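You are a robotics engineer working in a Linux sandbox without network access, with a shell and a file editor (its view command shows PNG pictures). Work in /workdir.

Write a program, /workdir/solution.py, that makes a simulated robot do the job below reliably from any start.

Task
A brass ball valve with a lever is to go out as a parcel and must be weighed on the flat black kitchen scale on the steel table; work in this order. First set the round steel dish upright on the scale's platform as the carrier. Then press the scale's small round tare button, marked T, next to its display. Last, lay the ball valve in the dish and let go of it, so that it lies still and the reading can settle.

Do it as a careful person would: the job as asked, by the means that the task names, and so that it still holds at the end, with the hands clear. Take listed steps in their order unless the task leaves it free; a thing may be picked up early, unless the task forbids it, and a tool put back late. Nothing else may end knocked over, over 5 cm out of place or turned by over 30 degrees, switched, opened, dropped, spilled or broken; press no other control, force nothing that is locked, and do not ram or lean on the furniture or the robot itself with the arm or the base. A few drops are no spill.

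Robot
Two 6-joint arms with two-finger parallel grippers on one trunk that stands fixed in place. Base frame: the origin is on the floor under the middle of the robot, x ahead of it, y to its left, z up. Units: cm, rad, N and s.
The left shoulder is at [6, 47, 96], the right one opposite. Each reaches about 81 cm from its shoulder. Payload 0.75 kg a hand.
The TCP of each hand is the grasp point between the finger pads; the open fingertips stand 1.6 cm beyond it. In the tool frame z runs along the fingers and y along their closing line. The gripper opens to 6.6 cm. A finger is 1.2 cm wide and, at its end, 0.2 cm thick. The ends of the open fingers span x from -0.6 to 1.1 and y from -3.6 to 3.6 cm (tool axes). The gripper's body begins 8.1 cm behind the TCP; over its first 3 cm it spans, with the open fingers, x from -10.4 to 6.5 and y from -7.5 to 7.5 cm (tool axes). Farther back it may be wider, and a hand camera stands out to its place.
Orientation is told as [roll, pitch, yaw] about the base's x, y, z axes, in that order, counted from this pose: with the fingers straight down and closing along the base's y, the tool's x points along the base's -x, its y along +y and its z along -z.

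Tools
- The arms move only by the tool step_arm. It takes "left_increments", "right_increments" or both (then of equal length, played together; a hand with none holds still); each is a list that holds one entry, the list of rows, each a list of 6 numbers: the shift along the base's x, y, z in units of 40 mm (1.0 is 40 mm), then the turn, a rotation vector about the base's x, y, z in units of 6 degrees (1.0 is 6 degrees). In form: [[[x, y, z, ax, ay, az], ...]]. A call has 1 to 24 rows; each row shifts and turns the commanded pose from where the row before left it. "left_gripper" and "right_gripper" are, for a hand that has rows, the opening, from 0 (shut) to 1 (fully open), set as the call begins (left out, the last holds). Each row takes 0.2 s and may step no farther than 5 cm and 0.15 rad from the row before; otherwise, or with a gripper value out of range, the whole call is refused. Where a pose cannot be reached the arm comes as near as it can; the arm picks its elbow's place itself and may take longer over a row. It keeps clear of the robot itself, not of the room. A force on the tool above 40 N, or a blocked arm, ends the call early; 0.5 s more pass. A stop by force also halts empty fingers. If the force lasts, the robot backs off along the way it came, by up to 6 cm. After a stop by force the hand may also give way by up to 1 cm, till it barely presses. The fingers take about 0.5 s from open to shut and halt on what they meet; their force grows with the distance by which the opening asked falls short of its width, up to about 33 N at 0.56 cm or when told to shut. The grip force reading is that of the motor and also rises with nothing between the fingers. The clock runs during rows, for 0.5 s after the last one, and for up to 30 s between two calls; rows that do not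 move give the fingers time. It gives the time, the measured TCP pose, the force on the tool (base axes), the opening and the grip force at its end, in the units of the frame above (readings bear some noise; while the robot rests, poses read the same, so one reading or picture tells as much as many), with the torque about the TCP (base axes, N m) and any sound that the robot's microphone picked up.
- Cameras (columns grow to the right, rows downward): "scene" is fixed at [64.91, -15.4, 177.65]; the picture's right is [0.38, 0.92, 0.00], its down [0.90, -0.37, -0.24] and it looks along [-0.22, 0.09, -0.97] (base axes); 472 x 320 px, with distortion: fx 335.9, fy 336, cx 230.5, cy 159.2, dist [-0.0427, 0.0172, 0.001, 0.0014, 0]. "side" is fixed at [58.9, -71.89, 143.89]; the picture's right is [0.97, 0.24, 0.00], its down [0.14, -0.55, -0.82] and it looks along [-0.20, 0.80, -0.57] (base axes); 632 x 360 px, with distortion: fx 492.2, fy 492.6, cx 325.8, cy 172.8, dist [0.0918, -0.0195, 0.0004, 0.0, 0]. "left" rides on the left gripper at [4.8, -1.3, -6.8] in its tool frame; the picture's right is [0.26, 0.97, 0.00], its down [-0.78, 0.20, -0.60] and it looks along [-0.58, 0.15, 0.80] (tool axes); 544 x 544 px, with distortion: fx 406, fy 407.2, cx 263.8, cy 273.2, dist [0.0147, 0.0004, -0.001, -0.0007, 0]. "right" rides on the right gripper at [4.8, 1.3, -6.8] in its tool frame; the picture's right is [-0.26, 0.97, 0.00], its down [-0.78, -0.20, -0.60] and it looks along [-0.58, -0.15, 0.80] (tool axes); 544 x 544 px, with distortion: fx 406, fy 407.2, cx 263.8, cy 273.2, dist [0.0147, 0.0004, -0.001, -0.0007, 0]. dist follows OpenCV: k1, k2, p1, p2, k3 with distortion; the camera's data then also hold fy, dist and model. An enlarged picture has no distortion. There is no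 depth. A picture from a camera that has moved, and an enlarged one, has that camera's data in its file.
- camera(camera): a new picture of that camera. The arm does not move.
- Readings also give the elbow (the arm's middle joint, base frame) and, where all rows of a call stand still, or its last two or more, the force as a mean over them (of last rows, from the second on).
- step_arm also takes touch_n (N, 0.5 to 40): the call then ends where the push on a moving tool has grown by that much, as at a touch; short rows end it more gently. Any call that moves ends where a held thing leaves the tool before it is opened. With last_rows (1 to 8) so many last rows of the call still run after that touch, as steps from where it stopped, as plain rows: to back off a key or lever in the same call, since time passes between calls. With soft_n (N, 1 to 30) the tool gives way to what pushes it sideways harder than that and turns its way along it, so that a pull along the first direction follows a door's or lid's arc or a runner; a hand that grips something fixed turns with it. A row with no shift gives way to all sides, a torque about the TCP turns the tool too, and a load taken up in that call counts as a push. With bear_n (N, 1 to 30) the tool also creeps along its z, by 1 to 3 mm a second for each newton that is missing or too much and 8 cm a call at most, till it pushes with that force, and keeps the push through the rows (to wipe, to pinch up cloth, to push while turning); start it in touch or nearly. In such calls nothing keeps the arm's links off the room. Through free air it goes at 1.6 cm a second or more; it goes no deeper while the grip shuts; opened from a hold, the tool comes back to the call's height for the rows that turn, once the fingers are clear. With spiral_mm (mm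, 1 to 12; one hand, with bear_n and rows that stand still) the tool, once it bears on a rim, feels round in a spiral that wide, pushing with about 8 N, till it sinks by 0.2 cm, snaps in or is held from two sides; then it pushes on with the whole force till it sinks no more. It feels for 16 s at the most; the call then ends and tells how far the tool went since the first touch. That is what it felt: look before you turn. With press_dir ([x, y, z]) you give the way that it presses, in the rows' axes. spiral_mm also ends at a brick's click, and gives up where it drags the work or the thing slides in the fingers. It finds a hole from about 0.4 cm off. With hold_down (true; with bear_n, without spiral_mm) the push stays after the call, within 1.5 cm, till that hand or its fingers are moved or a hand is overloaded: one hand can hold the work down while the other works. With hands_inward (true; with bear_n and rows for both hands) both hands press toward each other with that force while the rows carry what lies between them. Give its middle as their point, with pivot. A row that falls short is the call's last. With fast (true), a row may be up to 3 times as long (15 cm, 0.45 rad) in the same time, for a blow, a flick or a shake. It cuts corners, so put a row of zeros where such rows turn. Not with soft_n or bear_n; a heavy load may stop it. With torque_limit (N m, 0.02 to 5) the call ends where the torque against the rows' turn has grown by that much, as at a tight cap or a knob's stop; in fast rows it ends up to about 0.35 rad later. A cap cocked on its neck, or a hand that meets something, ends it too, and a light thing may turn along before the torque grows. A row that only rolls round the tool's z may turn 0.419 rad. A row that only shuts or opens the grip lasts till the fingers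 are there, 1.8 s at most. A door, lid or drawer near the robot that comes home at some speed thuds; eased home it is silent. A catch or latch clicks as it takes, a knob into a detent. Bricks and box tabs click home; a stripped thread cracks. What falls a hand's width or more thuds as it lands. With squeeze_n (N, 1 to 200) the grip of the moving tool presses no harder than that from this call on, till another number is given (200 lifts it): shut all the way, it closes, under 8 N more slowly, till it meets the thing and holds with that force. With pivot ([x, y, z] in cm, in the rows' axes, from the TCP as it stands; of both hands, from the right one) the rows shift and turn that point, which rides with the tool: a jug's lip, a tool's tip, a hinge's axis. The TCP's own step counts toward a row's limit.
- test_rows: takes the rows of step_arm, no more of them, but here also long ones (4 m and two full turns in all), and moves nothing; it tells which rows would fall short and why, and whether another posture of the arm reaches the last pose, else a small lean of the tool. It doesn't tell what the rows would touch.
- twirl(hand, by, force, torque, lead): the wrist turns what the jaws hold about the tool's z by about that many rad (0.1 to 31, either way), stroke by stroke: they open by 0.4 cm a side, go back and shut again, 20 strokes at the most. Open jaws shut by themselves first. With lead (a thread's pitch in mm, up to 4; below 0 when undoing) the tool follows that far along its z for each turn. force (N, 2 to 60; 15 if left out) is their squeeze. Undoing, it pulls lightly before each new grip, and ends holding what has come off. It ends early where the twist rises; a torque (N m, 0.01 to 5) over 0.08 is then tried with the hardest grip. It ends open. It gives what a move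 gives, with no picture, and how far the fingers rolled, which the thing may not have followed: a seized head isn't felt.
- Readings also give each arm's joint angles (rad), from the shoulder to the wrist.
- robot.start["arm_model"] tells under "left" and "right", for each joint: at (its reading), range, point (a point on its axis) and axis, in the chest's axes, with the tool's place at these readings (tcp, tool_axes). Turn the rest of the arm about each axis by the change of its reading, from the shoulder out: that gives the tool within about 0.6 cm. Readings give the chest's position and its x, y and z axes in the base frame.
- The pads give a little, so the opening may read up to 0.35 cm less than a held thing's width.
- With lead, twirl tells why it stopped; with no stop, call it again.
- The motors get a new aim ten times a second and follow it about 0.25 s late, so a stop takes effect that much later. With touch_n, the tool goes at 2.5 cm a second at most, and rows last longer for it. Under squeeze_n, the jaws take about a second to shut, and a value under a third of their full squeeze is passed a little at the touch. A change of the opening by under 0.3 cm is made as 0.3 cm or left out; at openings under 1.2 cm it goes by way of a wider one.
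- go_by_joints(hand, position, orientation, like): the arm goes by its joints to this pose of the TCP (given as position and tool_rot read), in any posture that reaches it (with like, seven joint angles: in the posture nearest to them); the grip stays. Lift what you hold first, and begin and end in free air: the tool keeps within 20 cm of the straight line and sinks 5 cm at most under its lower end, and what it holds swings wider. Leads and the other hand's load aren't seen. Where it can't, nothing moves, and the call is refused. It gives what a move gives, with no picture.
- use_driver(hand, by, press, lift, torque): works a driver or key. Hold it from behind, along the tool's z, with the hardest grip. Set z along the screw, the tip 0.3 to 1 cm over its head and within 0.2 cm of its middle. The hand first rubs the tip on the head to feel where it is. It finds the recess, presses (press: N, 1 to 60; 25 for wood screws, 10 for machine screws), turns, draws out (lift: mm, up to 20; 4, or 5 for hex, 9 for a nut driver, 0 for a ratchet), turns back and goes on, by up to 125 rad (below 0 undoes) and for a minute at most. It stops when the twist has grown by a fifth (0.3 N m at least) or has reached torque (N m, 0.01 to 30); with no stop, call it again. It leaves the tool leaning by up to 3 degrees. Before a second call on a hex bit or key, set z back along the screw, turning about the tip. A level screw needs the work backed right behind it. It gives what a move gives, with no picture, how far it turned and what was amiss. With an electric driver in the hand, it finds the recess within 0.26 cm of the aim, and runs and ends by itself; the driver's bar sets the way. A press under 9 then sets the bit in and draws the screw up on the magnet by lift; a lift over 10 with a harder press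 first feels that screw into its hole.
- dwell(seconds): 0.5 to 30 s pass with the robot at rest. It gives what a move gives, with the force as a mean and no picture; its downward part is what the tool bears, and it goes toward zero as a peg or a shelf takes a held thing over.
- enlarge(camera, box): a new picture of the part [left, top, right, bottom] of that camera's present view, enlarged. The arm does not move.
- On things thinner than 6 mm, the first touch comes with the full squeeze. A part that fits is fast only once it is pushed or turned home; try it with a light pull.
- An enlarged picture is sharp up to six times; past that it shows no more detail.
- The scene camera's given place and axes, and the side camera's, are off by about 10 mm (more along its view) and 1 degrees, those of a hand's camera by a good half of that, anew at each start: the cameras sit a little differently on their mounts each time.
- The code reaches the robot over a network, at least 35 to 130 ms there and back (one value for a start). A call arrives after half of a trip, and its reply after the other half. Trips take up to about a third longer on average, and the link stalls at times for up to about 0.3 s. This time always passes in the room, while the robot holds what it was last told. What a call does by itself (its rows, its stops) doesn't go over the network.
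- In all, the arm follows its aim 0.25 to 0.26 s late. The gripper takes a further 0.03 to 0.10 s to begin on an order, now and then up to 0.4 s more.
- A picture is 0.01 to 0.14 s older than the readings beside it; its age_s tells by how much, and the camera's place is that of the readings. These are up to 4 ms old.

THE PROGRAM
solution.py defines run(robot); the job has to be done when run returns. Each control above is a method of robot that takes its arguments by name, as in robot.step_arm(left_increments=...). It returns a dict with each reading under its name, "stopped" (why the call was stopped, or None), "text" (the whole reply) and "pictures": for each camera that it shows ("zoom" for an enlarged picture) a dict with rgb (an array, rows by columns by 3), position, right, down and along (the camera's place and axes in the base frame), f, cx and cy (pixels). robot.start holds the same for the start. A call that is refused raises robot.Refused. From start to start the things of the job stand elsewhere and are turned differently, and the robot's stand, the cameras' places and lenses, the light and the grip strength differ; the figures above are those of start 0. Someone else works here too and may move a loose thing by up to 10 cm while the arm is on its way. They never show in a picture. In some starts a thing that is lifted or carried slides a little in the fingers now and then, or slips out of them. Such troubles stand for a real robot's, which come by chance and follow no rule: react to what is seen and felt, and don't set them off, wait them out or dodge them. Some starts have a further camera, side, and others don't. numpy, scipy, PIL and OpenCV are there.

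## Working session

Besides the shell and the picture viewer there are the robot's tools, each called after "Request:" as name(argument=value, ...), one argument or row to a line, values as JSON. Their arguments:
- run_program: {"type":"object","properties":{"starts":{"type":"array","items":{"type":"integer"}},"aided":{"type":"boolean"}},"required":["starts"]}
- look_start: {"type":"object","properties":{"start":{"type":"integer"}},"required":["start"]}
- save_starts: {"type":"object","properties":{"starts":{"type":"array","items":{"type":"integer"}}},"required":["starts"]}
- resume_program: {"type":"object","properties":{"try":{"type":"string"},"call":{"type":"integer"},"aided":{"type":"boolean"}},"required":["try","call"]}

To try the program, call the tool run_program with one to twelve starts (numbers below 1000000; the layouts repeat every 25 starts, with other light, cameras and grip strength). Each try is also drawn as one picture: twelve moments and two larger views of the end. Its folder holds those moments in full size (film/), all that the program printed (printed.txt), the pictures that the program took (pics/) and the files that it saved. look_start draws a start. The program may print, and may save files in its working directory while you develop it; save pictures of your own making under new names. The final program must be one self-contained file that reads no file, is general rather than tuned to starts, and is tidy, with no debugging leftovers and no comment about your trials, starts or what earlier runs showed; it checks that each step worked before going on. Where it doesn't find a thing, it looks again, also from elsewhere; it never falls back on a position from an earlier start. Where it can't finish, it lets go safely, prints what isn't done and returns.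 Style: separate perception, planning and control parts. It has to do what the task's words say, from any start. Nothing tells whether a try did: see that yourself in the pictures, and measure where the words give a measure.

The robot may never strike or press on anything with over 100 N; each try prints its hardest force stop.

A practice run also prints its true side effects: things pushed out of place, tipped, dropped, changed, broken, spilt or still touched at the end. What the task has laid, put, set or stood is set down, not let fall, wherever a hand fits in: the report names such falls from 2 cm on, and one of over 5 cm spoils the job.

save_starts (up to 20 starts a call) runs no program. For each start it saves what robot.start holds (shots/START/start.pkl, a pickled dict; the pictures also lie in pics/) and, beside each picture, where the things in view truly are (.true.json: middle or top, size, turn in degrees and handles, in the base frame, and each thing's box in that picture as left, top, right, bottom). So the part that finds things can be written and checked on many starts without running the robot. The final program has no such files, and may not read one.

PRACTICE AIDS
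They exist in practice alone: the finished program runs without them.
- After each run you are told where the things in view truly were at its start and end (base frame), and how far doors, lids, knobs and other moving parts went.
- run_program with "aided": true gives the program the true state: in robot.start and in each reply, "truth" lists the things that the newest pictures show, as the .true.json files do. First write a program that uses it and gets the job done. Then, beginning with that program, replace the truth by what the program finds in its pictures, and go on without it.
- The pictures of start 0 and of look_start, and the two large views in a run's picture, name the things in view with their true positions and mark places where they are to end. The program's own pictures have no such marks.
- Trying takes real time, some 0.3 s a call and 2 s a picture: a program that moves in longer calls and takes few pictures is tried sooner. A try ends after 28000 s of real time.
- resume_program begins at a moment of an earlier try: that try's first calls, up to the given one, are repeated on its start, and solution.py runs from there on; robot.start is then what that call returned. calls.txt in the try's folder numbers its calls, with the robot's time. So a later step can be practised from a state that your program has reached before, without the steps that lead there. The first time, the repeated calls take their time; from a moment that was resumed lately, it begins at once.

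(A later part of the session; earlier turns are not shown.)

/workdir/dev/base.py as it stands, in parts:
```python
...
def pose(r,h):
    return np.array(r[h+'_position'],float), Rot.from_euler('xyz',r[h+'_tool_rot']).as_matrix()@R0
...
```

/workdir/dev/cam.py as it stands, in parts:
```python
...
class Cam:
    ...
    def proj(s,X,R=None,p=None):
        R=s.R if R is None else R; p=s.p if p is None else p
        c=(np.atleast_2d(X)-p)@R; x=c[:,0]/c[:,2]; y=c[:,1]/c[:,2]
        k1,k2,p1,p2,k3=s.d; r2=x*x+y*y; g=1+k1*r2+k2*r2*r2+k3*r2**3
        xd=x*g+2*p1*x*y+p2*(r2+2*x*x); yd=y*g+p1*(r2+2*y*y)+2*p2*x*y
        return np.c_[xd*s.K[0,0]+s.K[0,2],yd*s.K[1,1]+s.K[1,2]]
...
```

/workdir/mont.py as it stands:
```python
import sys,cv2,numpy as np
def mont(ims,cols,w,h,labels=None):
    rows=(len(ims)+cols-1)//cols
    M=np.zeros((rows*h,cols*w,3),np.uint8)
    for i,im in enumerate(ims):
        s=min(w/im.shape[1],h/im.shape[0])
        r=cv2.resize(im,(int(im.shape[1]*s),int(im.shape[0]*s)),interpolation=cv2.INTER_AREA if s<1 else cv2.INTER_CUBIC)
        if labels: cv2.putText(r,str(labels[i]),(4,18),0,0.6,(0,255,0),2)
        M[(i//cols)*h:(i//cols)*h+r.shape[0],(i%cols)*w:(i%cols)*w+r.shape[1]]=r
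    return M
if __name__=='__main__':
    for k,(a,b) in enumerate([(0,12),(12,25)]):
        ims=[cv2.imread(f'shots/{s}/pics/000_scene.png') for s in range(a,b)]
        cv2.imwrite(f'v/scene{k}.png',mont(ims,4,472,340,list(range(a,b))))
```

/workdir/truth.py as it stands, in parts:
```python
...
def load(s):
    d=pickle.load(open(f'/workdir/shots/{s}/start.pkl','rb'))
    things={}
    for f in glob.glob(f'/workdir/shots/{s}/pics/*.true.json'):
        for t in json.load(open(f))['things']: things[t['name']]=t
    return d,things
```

View /workdir/v/a.png

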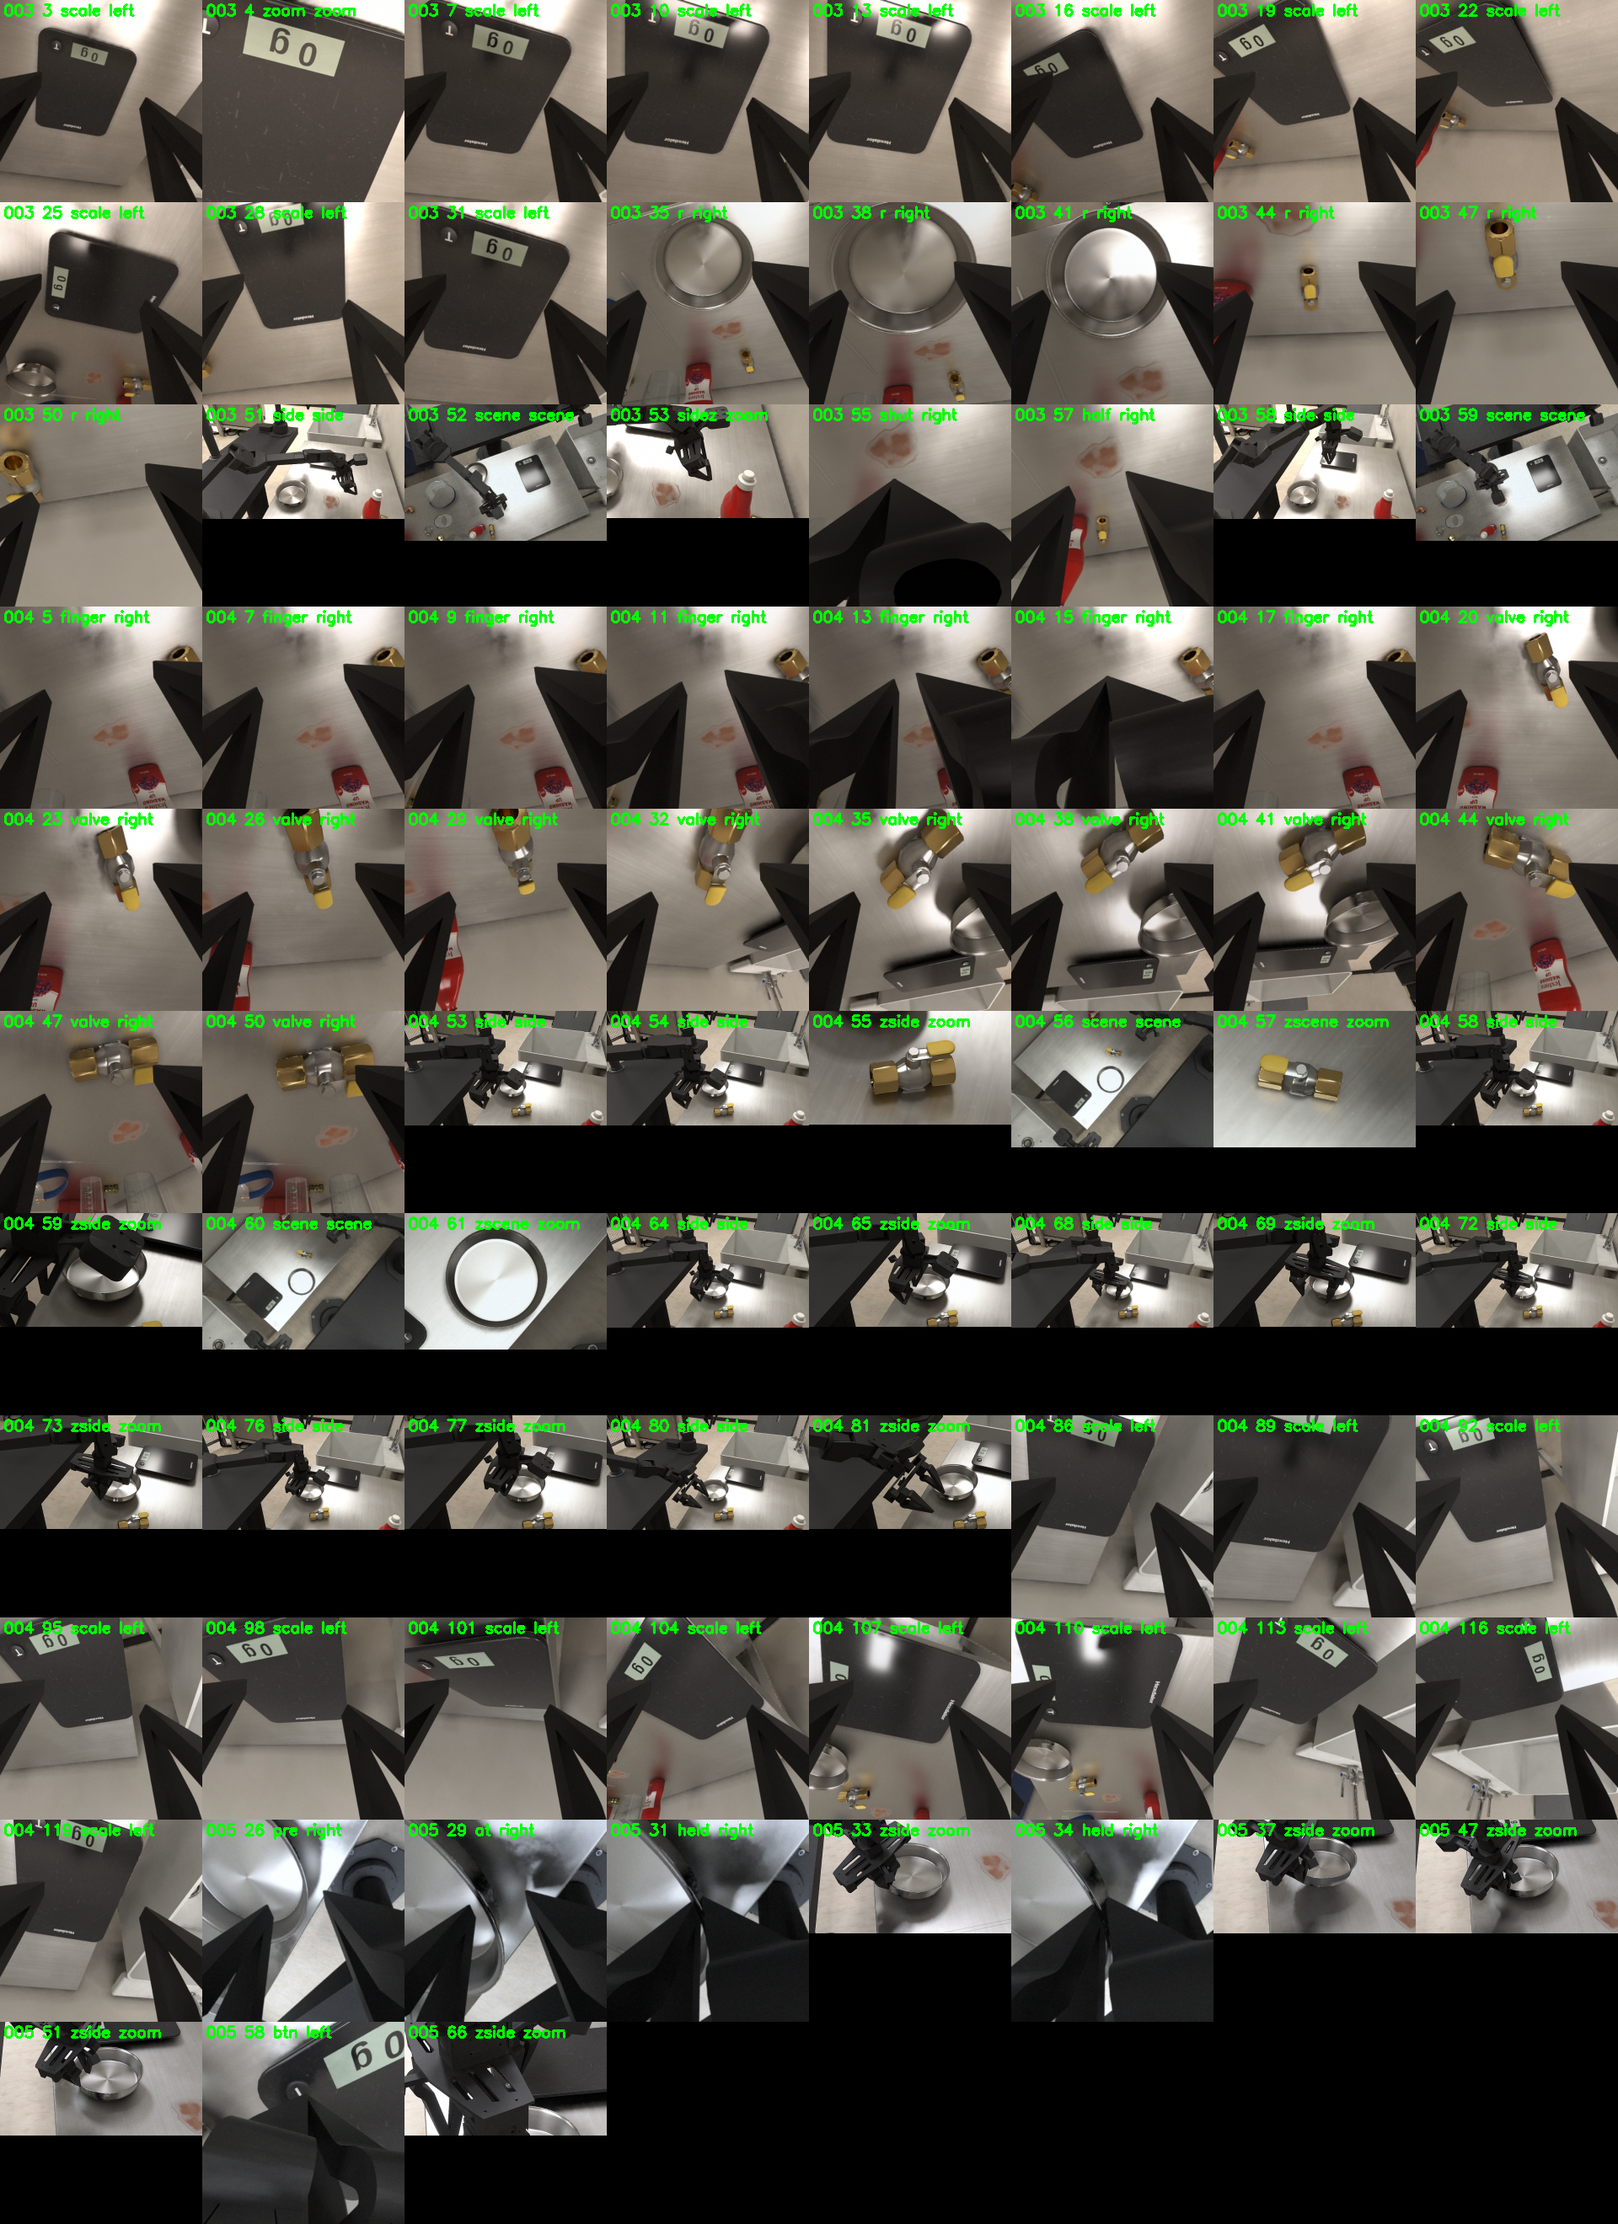

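```bash
cd /workdir && cat > /tmp/a.py <<'E'
import pickle,cv2,numpy as np,sys
sys.path.insert(0,'/workdir')
from mont import mont
L=pickle.load(open(f'runs/004_start10/log.pkl','rb'))
ims=[]
for i,box in [(55,(130,50,460,300)),(57,(70,70,330,250)),(20,(240,20,480,300)),(41,(20,0,330,250)),(50,(140,30,470,260)),(44,(150,0,480,260))]:
    p=list(L[i][1]['pictures'].values())[0]; im=p['rgb']; print(im.shape)
    ims.append(im[box[1]:box[3],box[0]:box[2],::-1].copy())
cv2.imwrite('v/a.png',mont(ims,3,620,480))
E
python /tmp/a.py
```

```text
(357, 632, 3)
(319, 472, 3)
(544, 544, 3)
(544, 544, 3)
(544, 544, 3)
(544, 544, 3)
```

View /workdir/v/a.png

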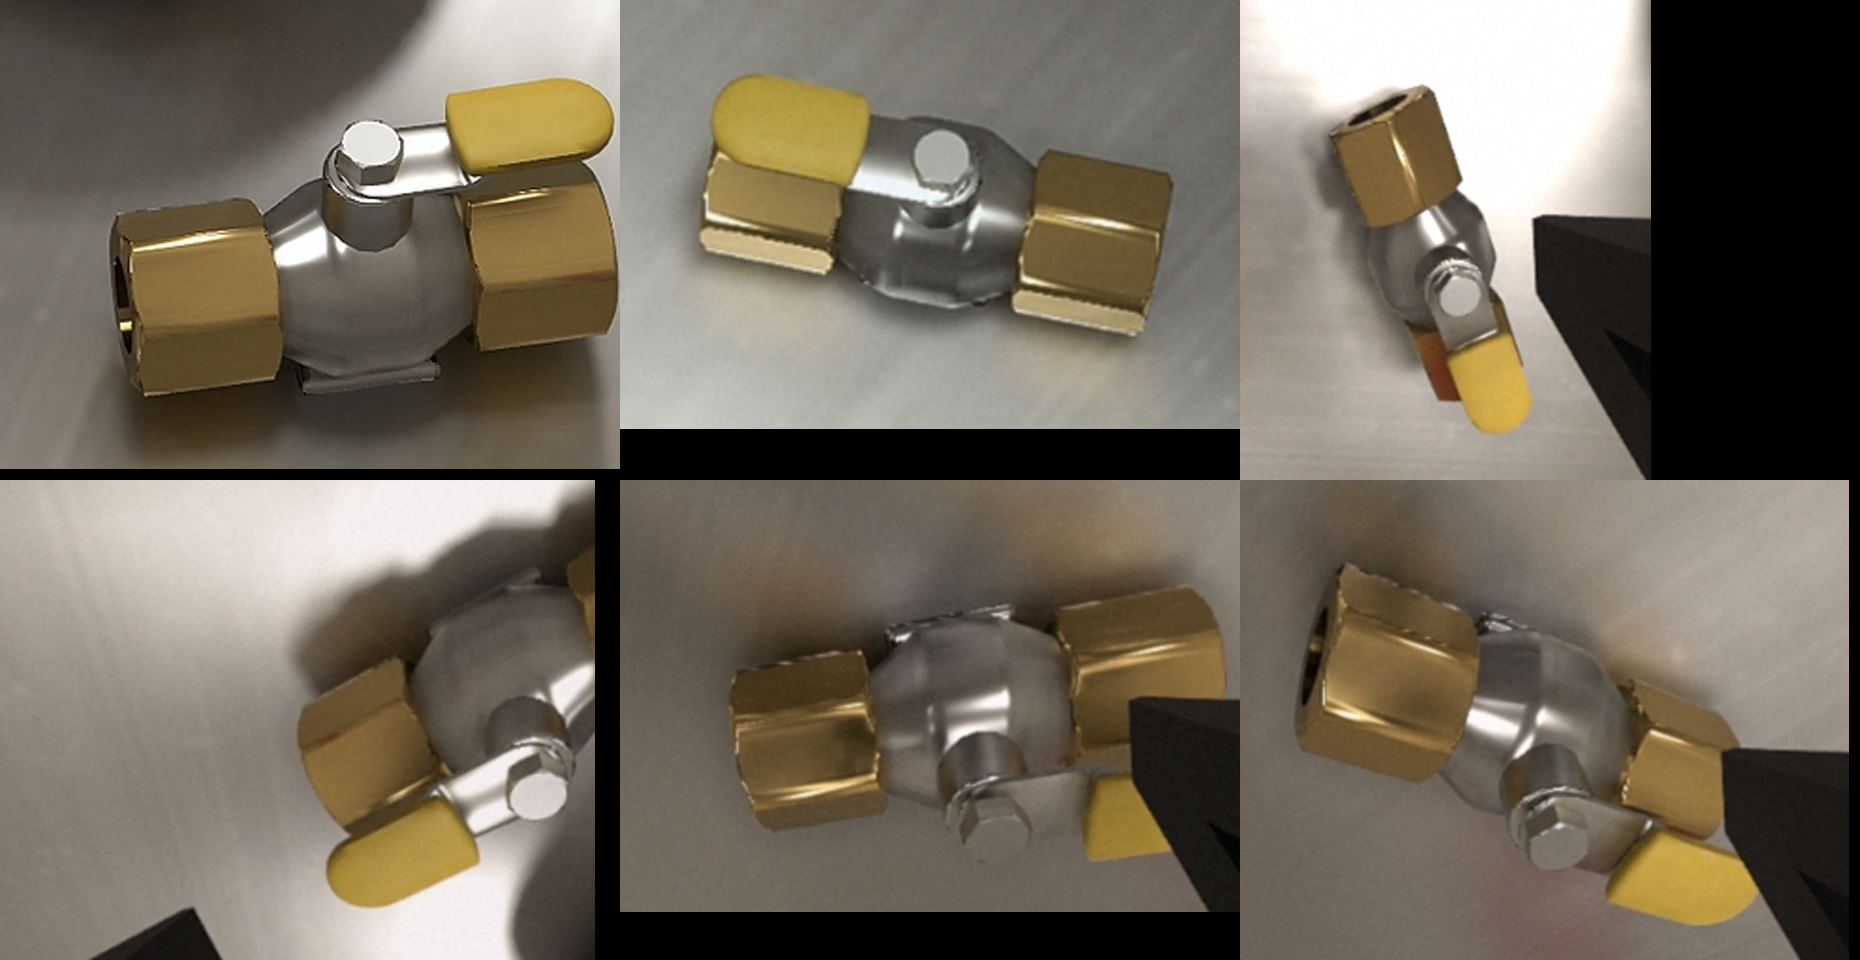

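```bash
cd /workdir && cat > /tmp/a.py <<'E'
import pickle,cv2,numpy as np,sys
sys.path.insert(0,'/workdir'); sys.path.insert(0,'/workdir/dev')
from mont import mont
from cam import *; from base import pose
ims=[]
def box(x0,x1,y,z0,z1):
    V=np.array([[x,s*y,z] for x in(x0,x1) for s in(-1,1) for z in(z0,z1)])
    return [(V[i],V[j]) for i in range(8) for j in range(i) if bin(i^j).count('1')==1]
B=[(box(-3,3,7.5,-8.1,-11.1),(0,255,0)),(box(3,6.5,2.2,-6,-9),(255,0,0)),(box(-10.4,-3,2.5,-8.1,-13),(0,0,255)),(box(-3,3,3,-11,-23),(0,255,255))]
for r,idx in [('004_start10',[65,69,73,77,81]),('003_start0',[53]),('005_start25',[33,47,66])]:
  L=pickle.load(open(f'runs/{r}/log.pkl','rb'))
  for i in idx:
    x=L[i][1]; p=list(x['pictures'].values())[0]; c=Cam(p); im=(255*(p['rgb'][...,::-1]/255.)**.55).astype(np.uint8).copy()
    h='left' if i==66 else 'right'
    t,T=pose(x['state'],h)
    for E,col in B:
        for a,b in E:
            u=c.proj(np.array([a,b])@T.T+t).astype(int); cv2.line(im,tuple(map(int,u[0])),tuple(map(int,u[1])),col,1,cv2.LINE_AA)
    ims.append(im)
cv2.imwrite('v/a.png',mont(ims,3,632,360))
E
python /tmp/a.py
```

```text
(no output)
```

View /workdir/v/a.png

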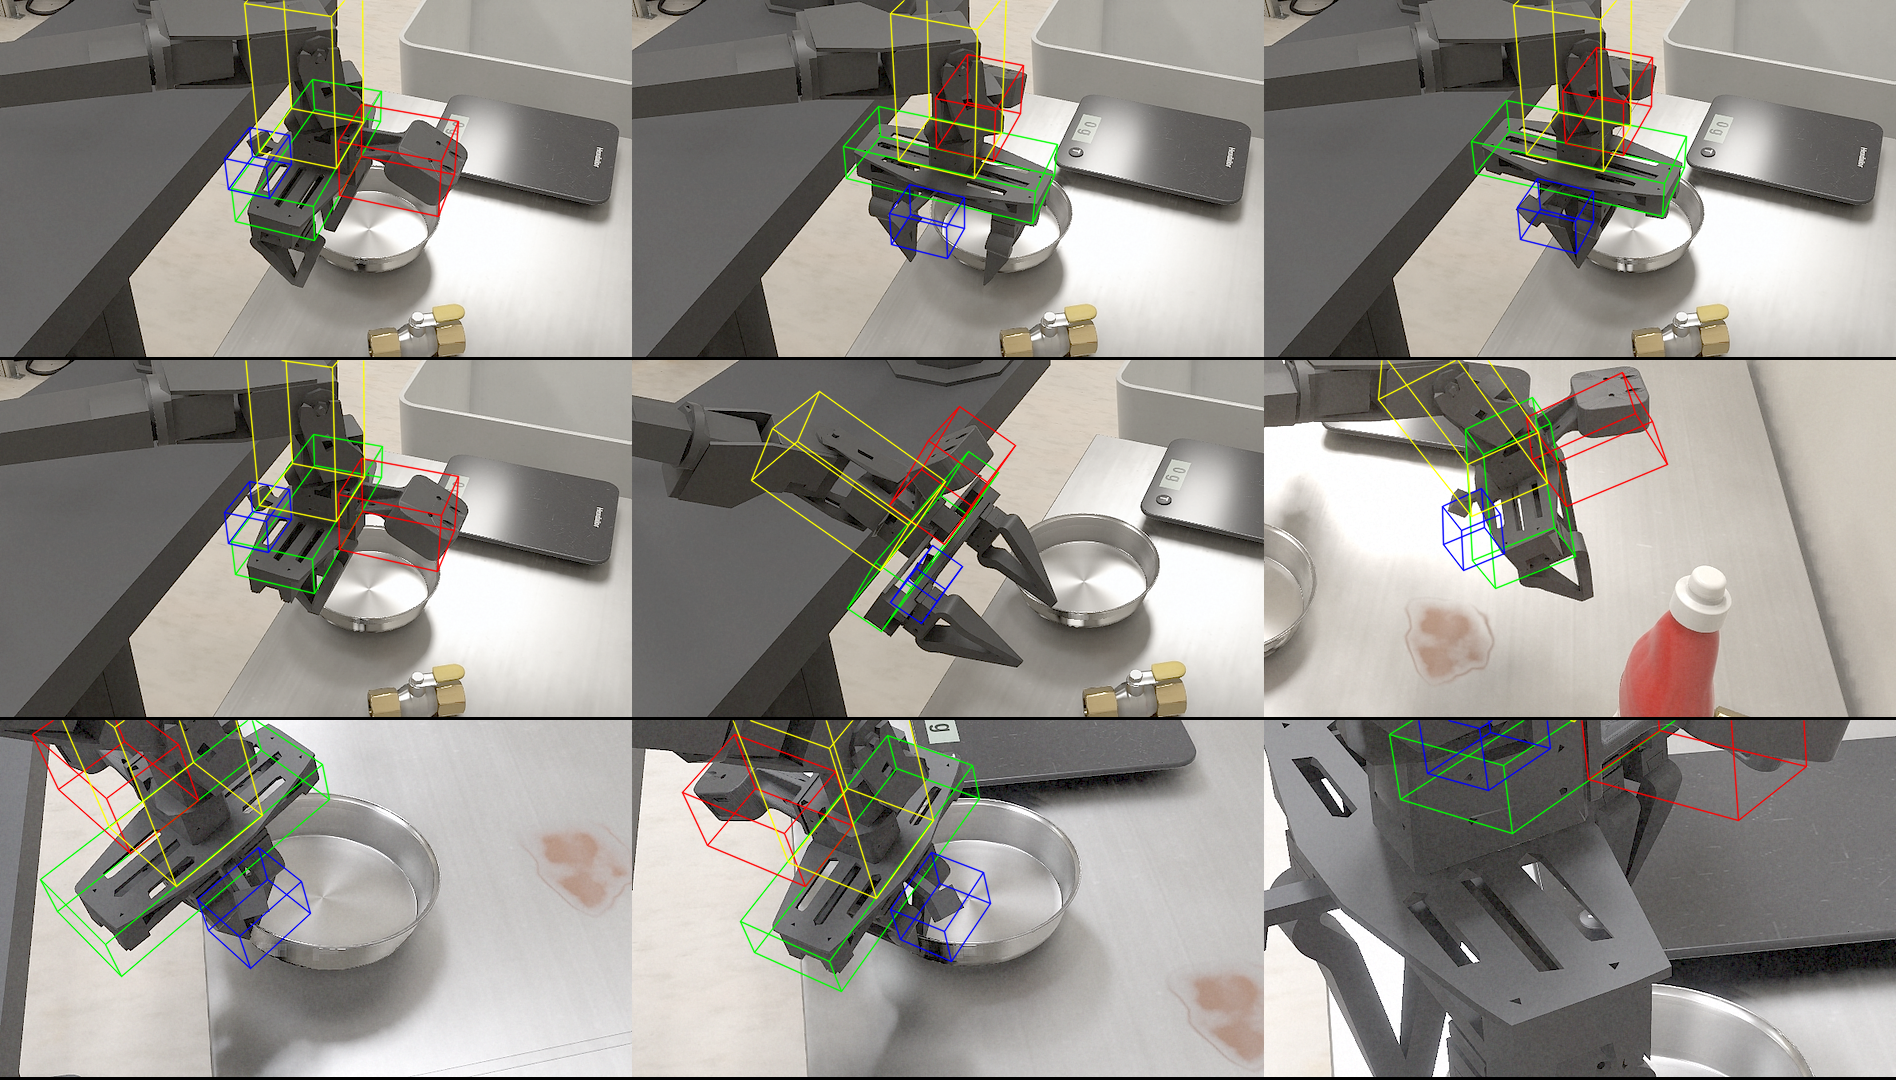

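```bash
cd /workdir
mkdir -p src && cat > /tmp/a.py <<'E'
import pickle,cv2,numpy as np,sys
sys.path.insert(0,'/workdir'); sys.path.insert(0,'/workdir/dev')
from mont import mont
from cam import *; from truth import load
def gold(rgb):
    L=np.log(cv2.GaussianBlur(rgb.astype(np.float32),(0,0),.7)+12)
    gb=L[...,1]-L[...,2]; rg=L[...,0]-L[...,1]
    m=(rgb.max(2)<245)&(rgb.min(2)>70)
    gb=gb-np.median(gb[m]); rg=rg-np.median(rg[m])
    return gb-1.5*np.maximum(0,rg-.3),gb,rg
ims=[]
for s in range(0,24):
    d,t=load(s)
    for n in('scene','side'):
        c=Cam(d['pictures'][n]); u=c.proj(np.array(t['ball valve']['centre']))[0].astype(int)
        g=gold(c.rgb)[0]; r=40
        a=np.pad(c.rgb[...,::-1],((r,r),(r,r),(0,0)))[u[1]:u[1]+2*r,u[0]:u[0]+2*r]; b=np.pad(g,r)[u[1]:u[1]+2*r,u[0]:u[0]+2*r]
        if a.shape[:2]!=(2*r,2*r): a=np.zeros((2*r,2*r,3),np.uint8); b=np.zeros((2*r,2*r))
        ims+= [a.copy(),cv2.applyColorMap((b*255).clip(0,255).astype(np.uint8),cv2.COLORMAP_JET)]
cv2.imwrite('v/a.png',mont(ims,12,150,150))
ims=[]
for r,idx in [('004_start10',[20,23,26,29,32,35,41,44,50,55,57,107]),('003_start0',[35,44,47,57])]:
  L=pickle.load(open(f'runs/{r}/log.pkl','rb'))
  for i in idx:
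    a=list(L[i][1]['pictures'].values())[0]['rgb']; b=gold(a)[0]
    ims+= [a[...,::-1].copy(),cv2.applyColorMap((b*255).clip(0,255).astype(np.uint8),cv2.COLORMAP_JET)]
cv2.imwrite('v/b.png',mont(ims,8,230,230))
E
python /tmp/a.py
```

```text
(no output)
```

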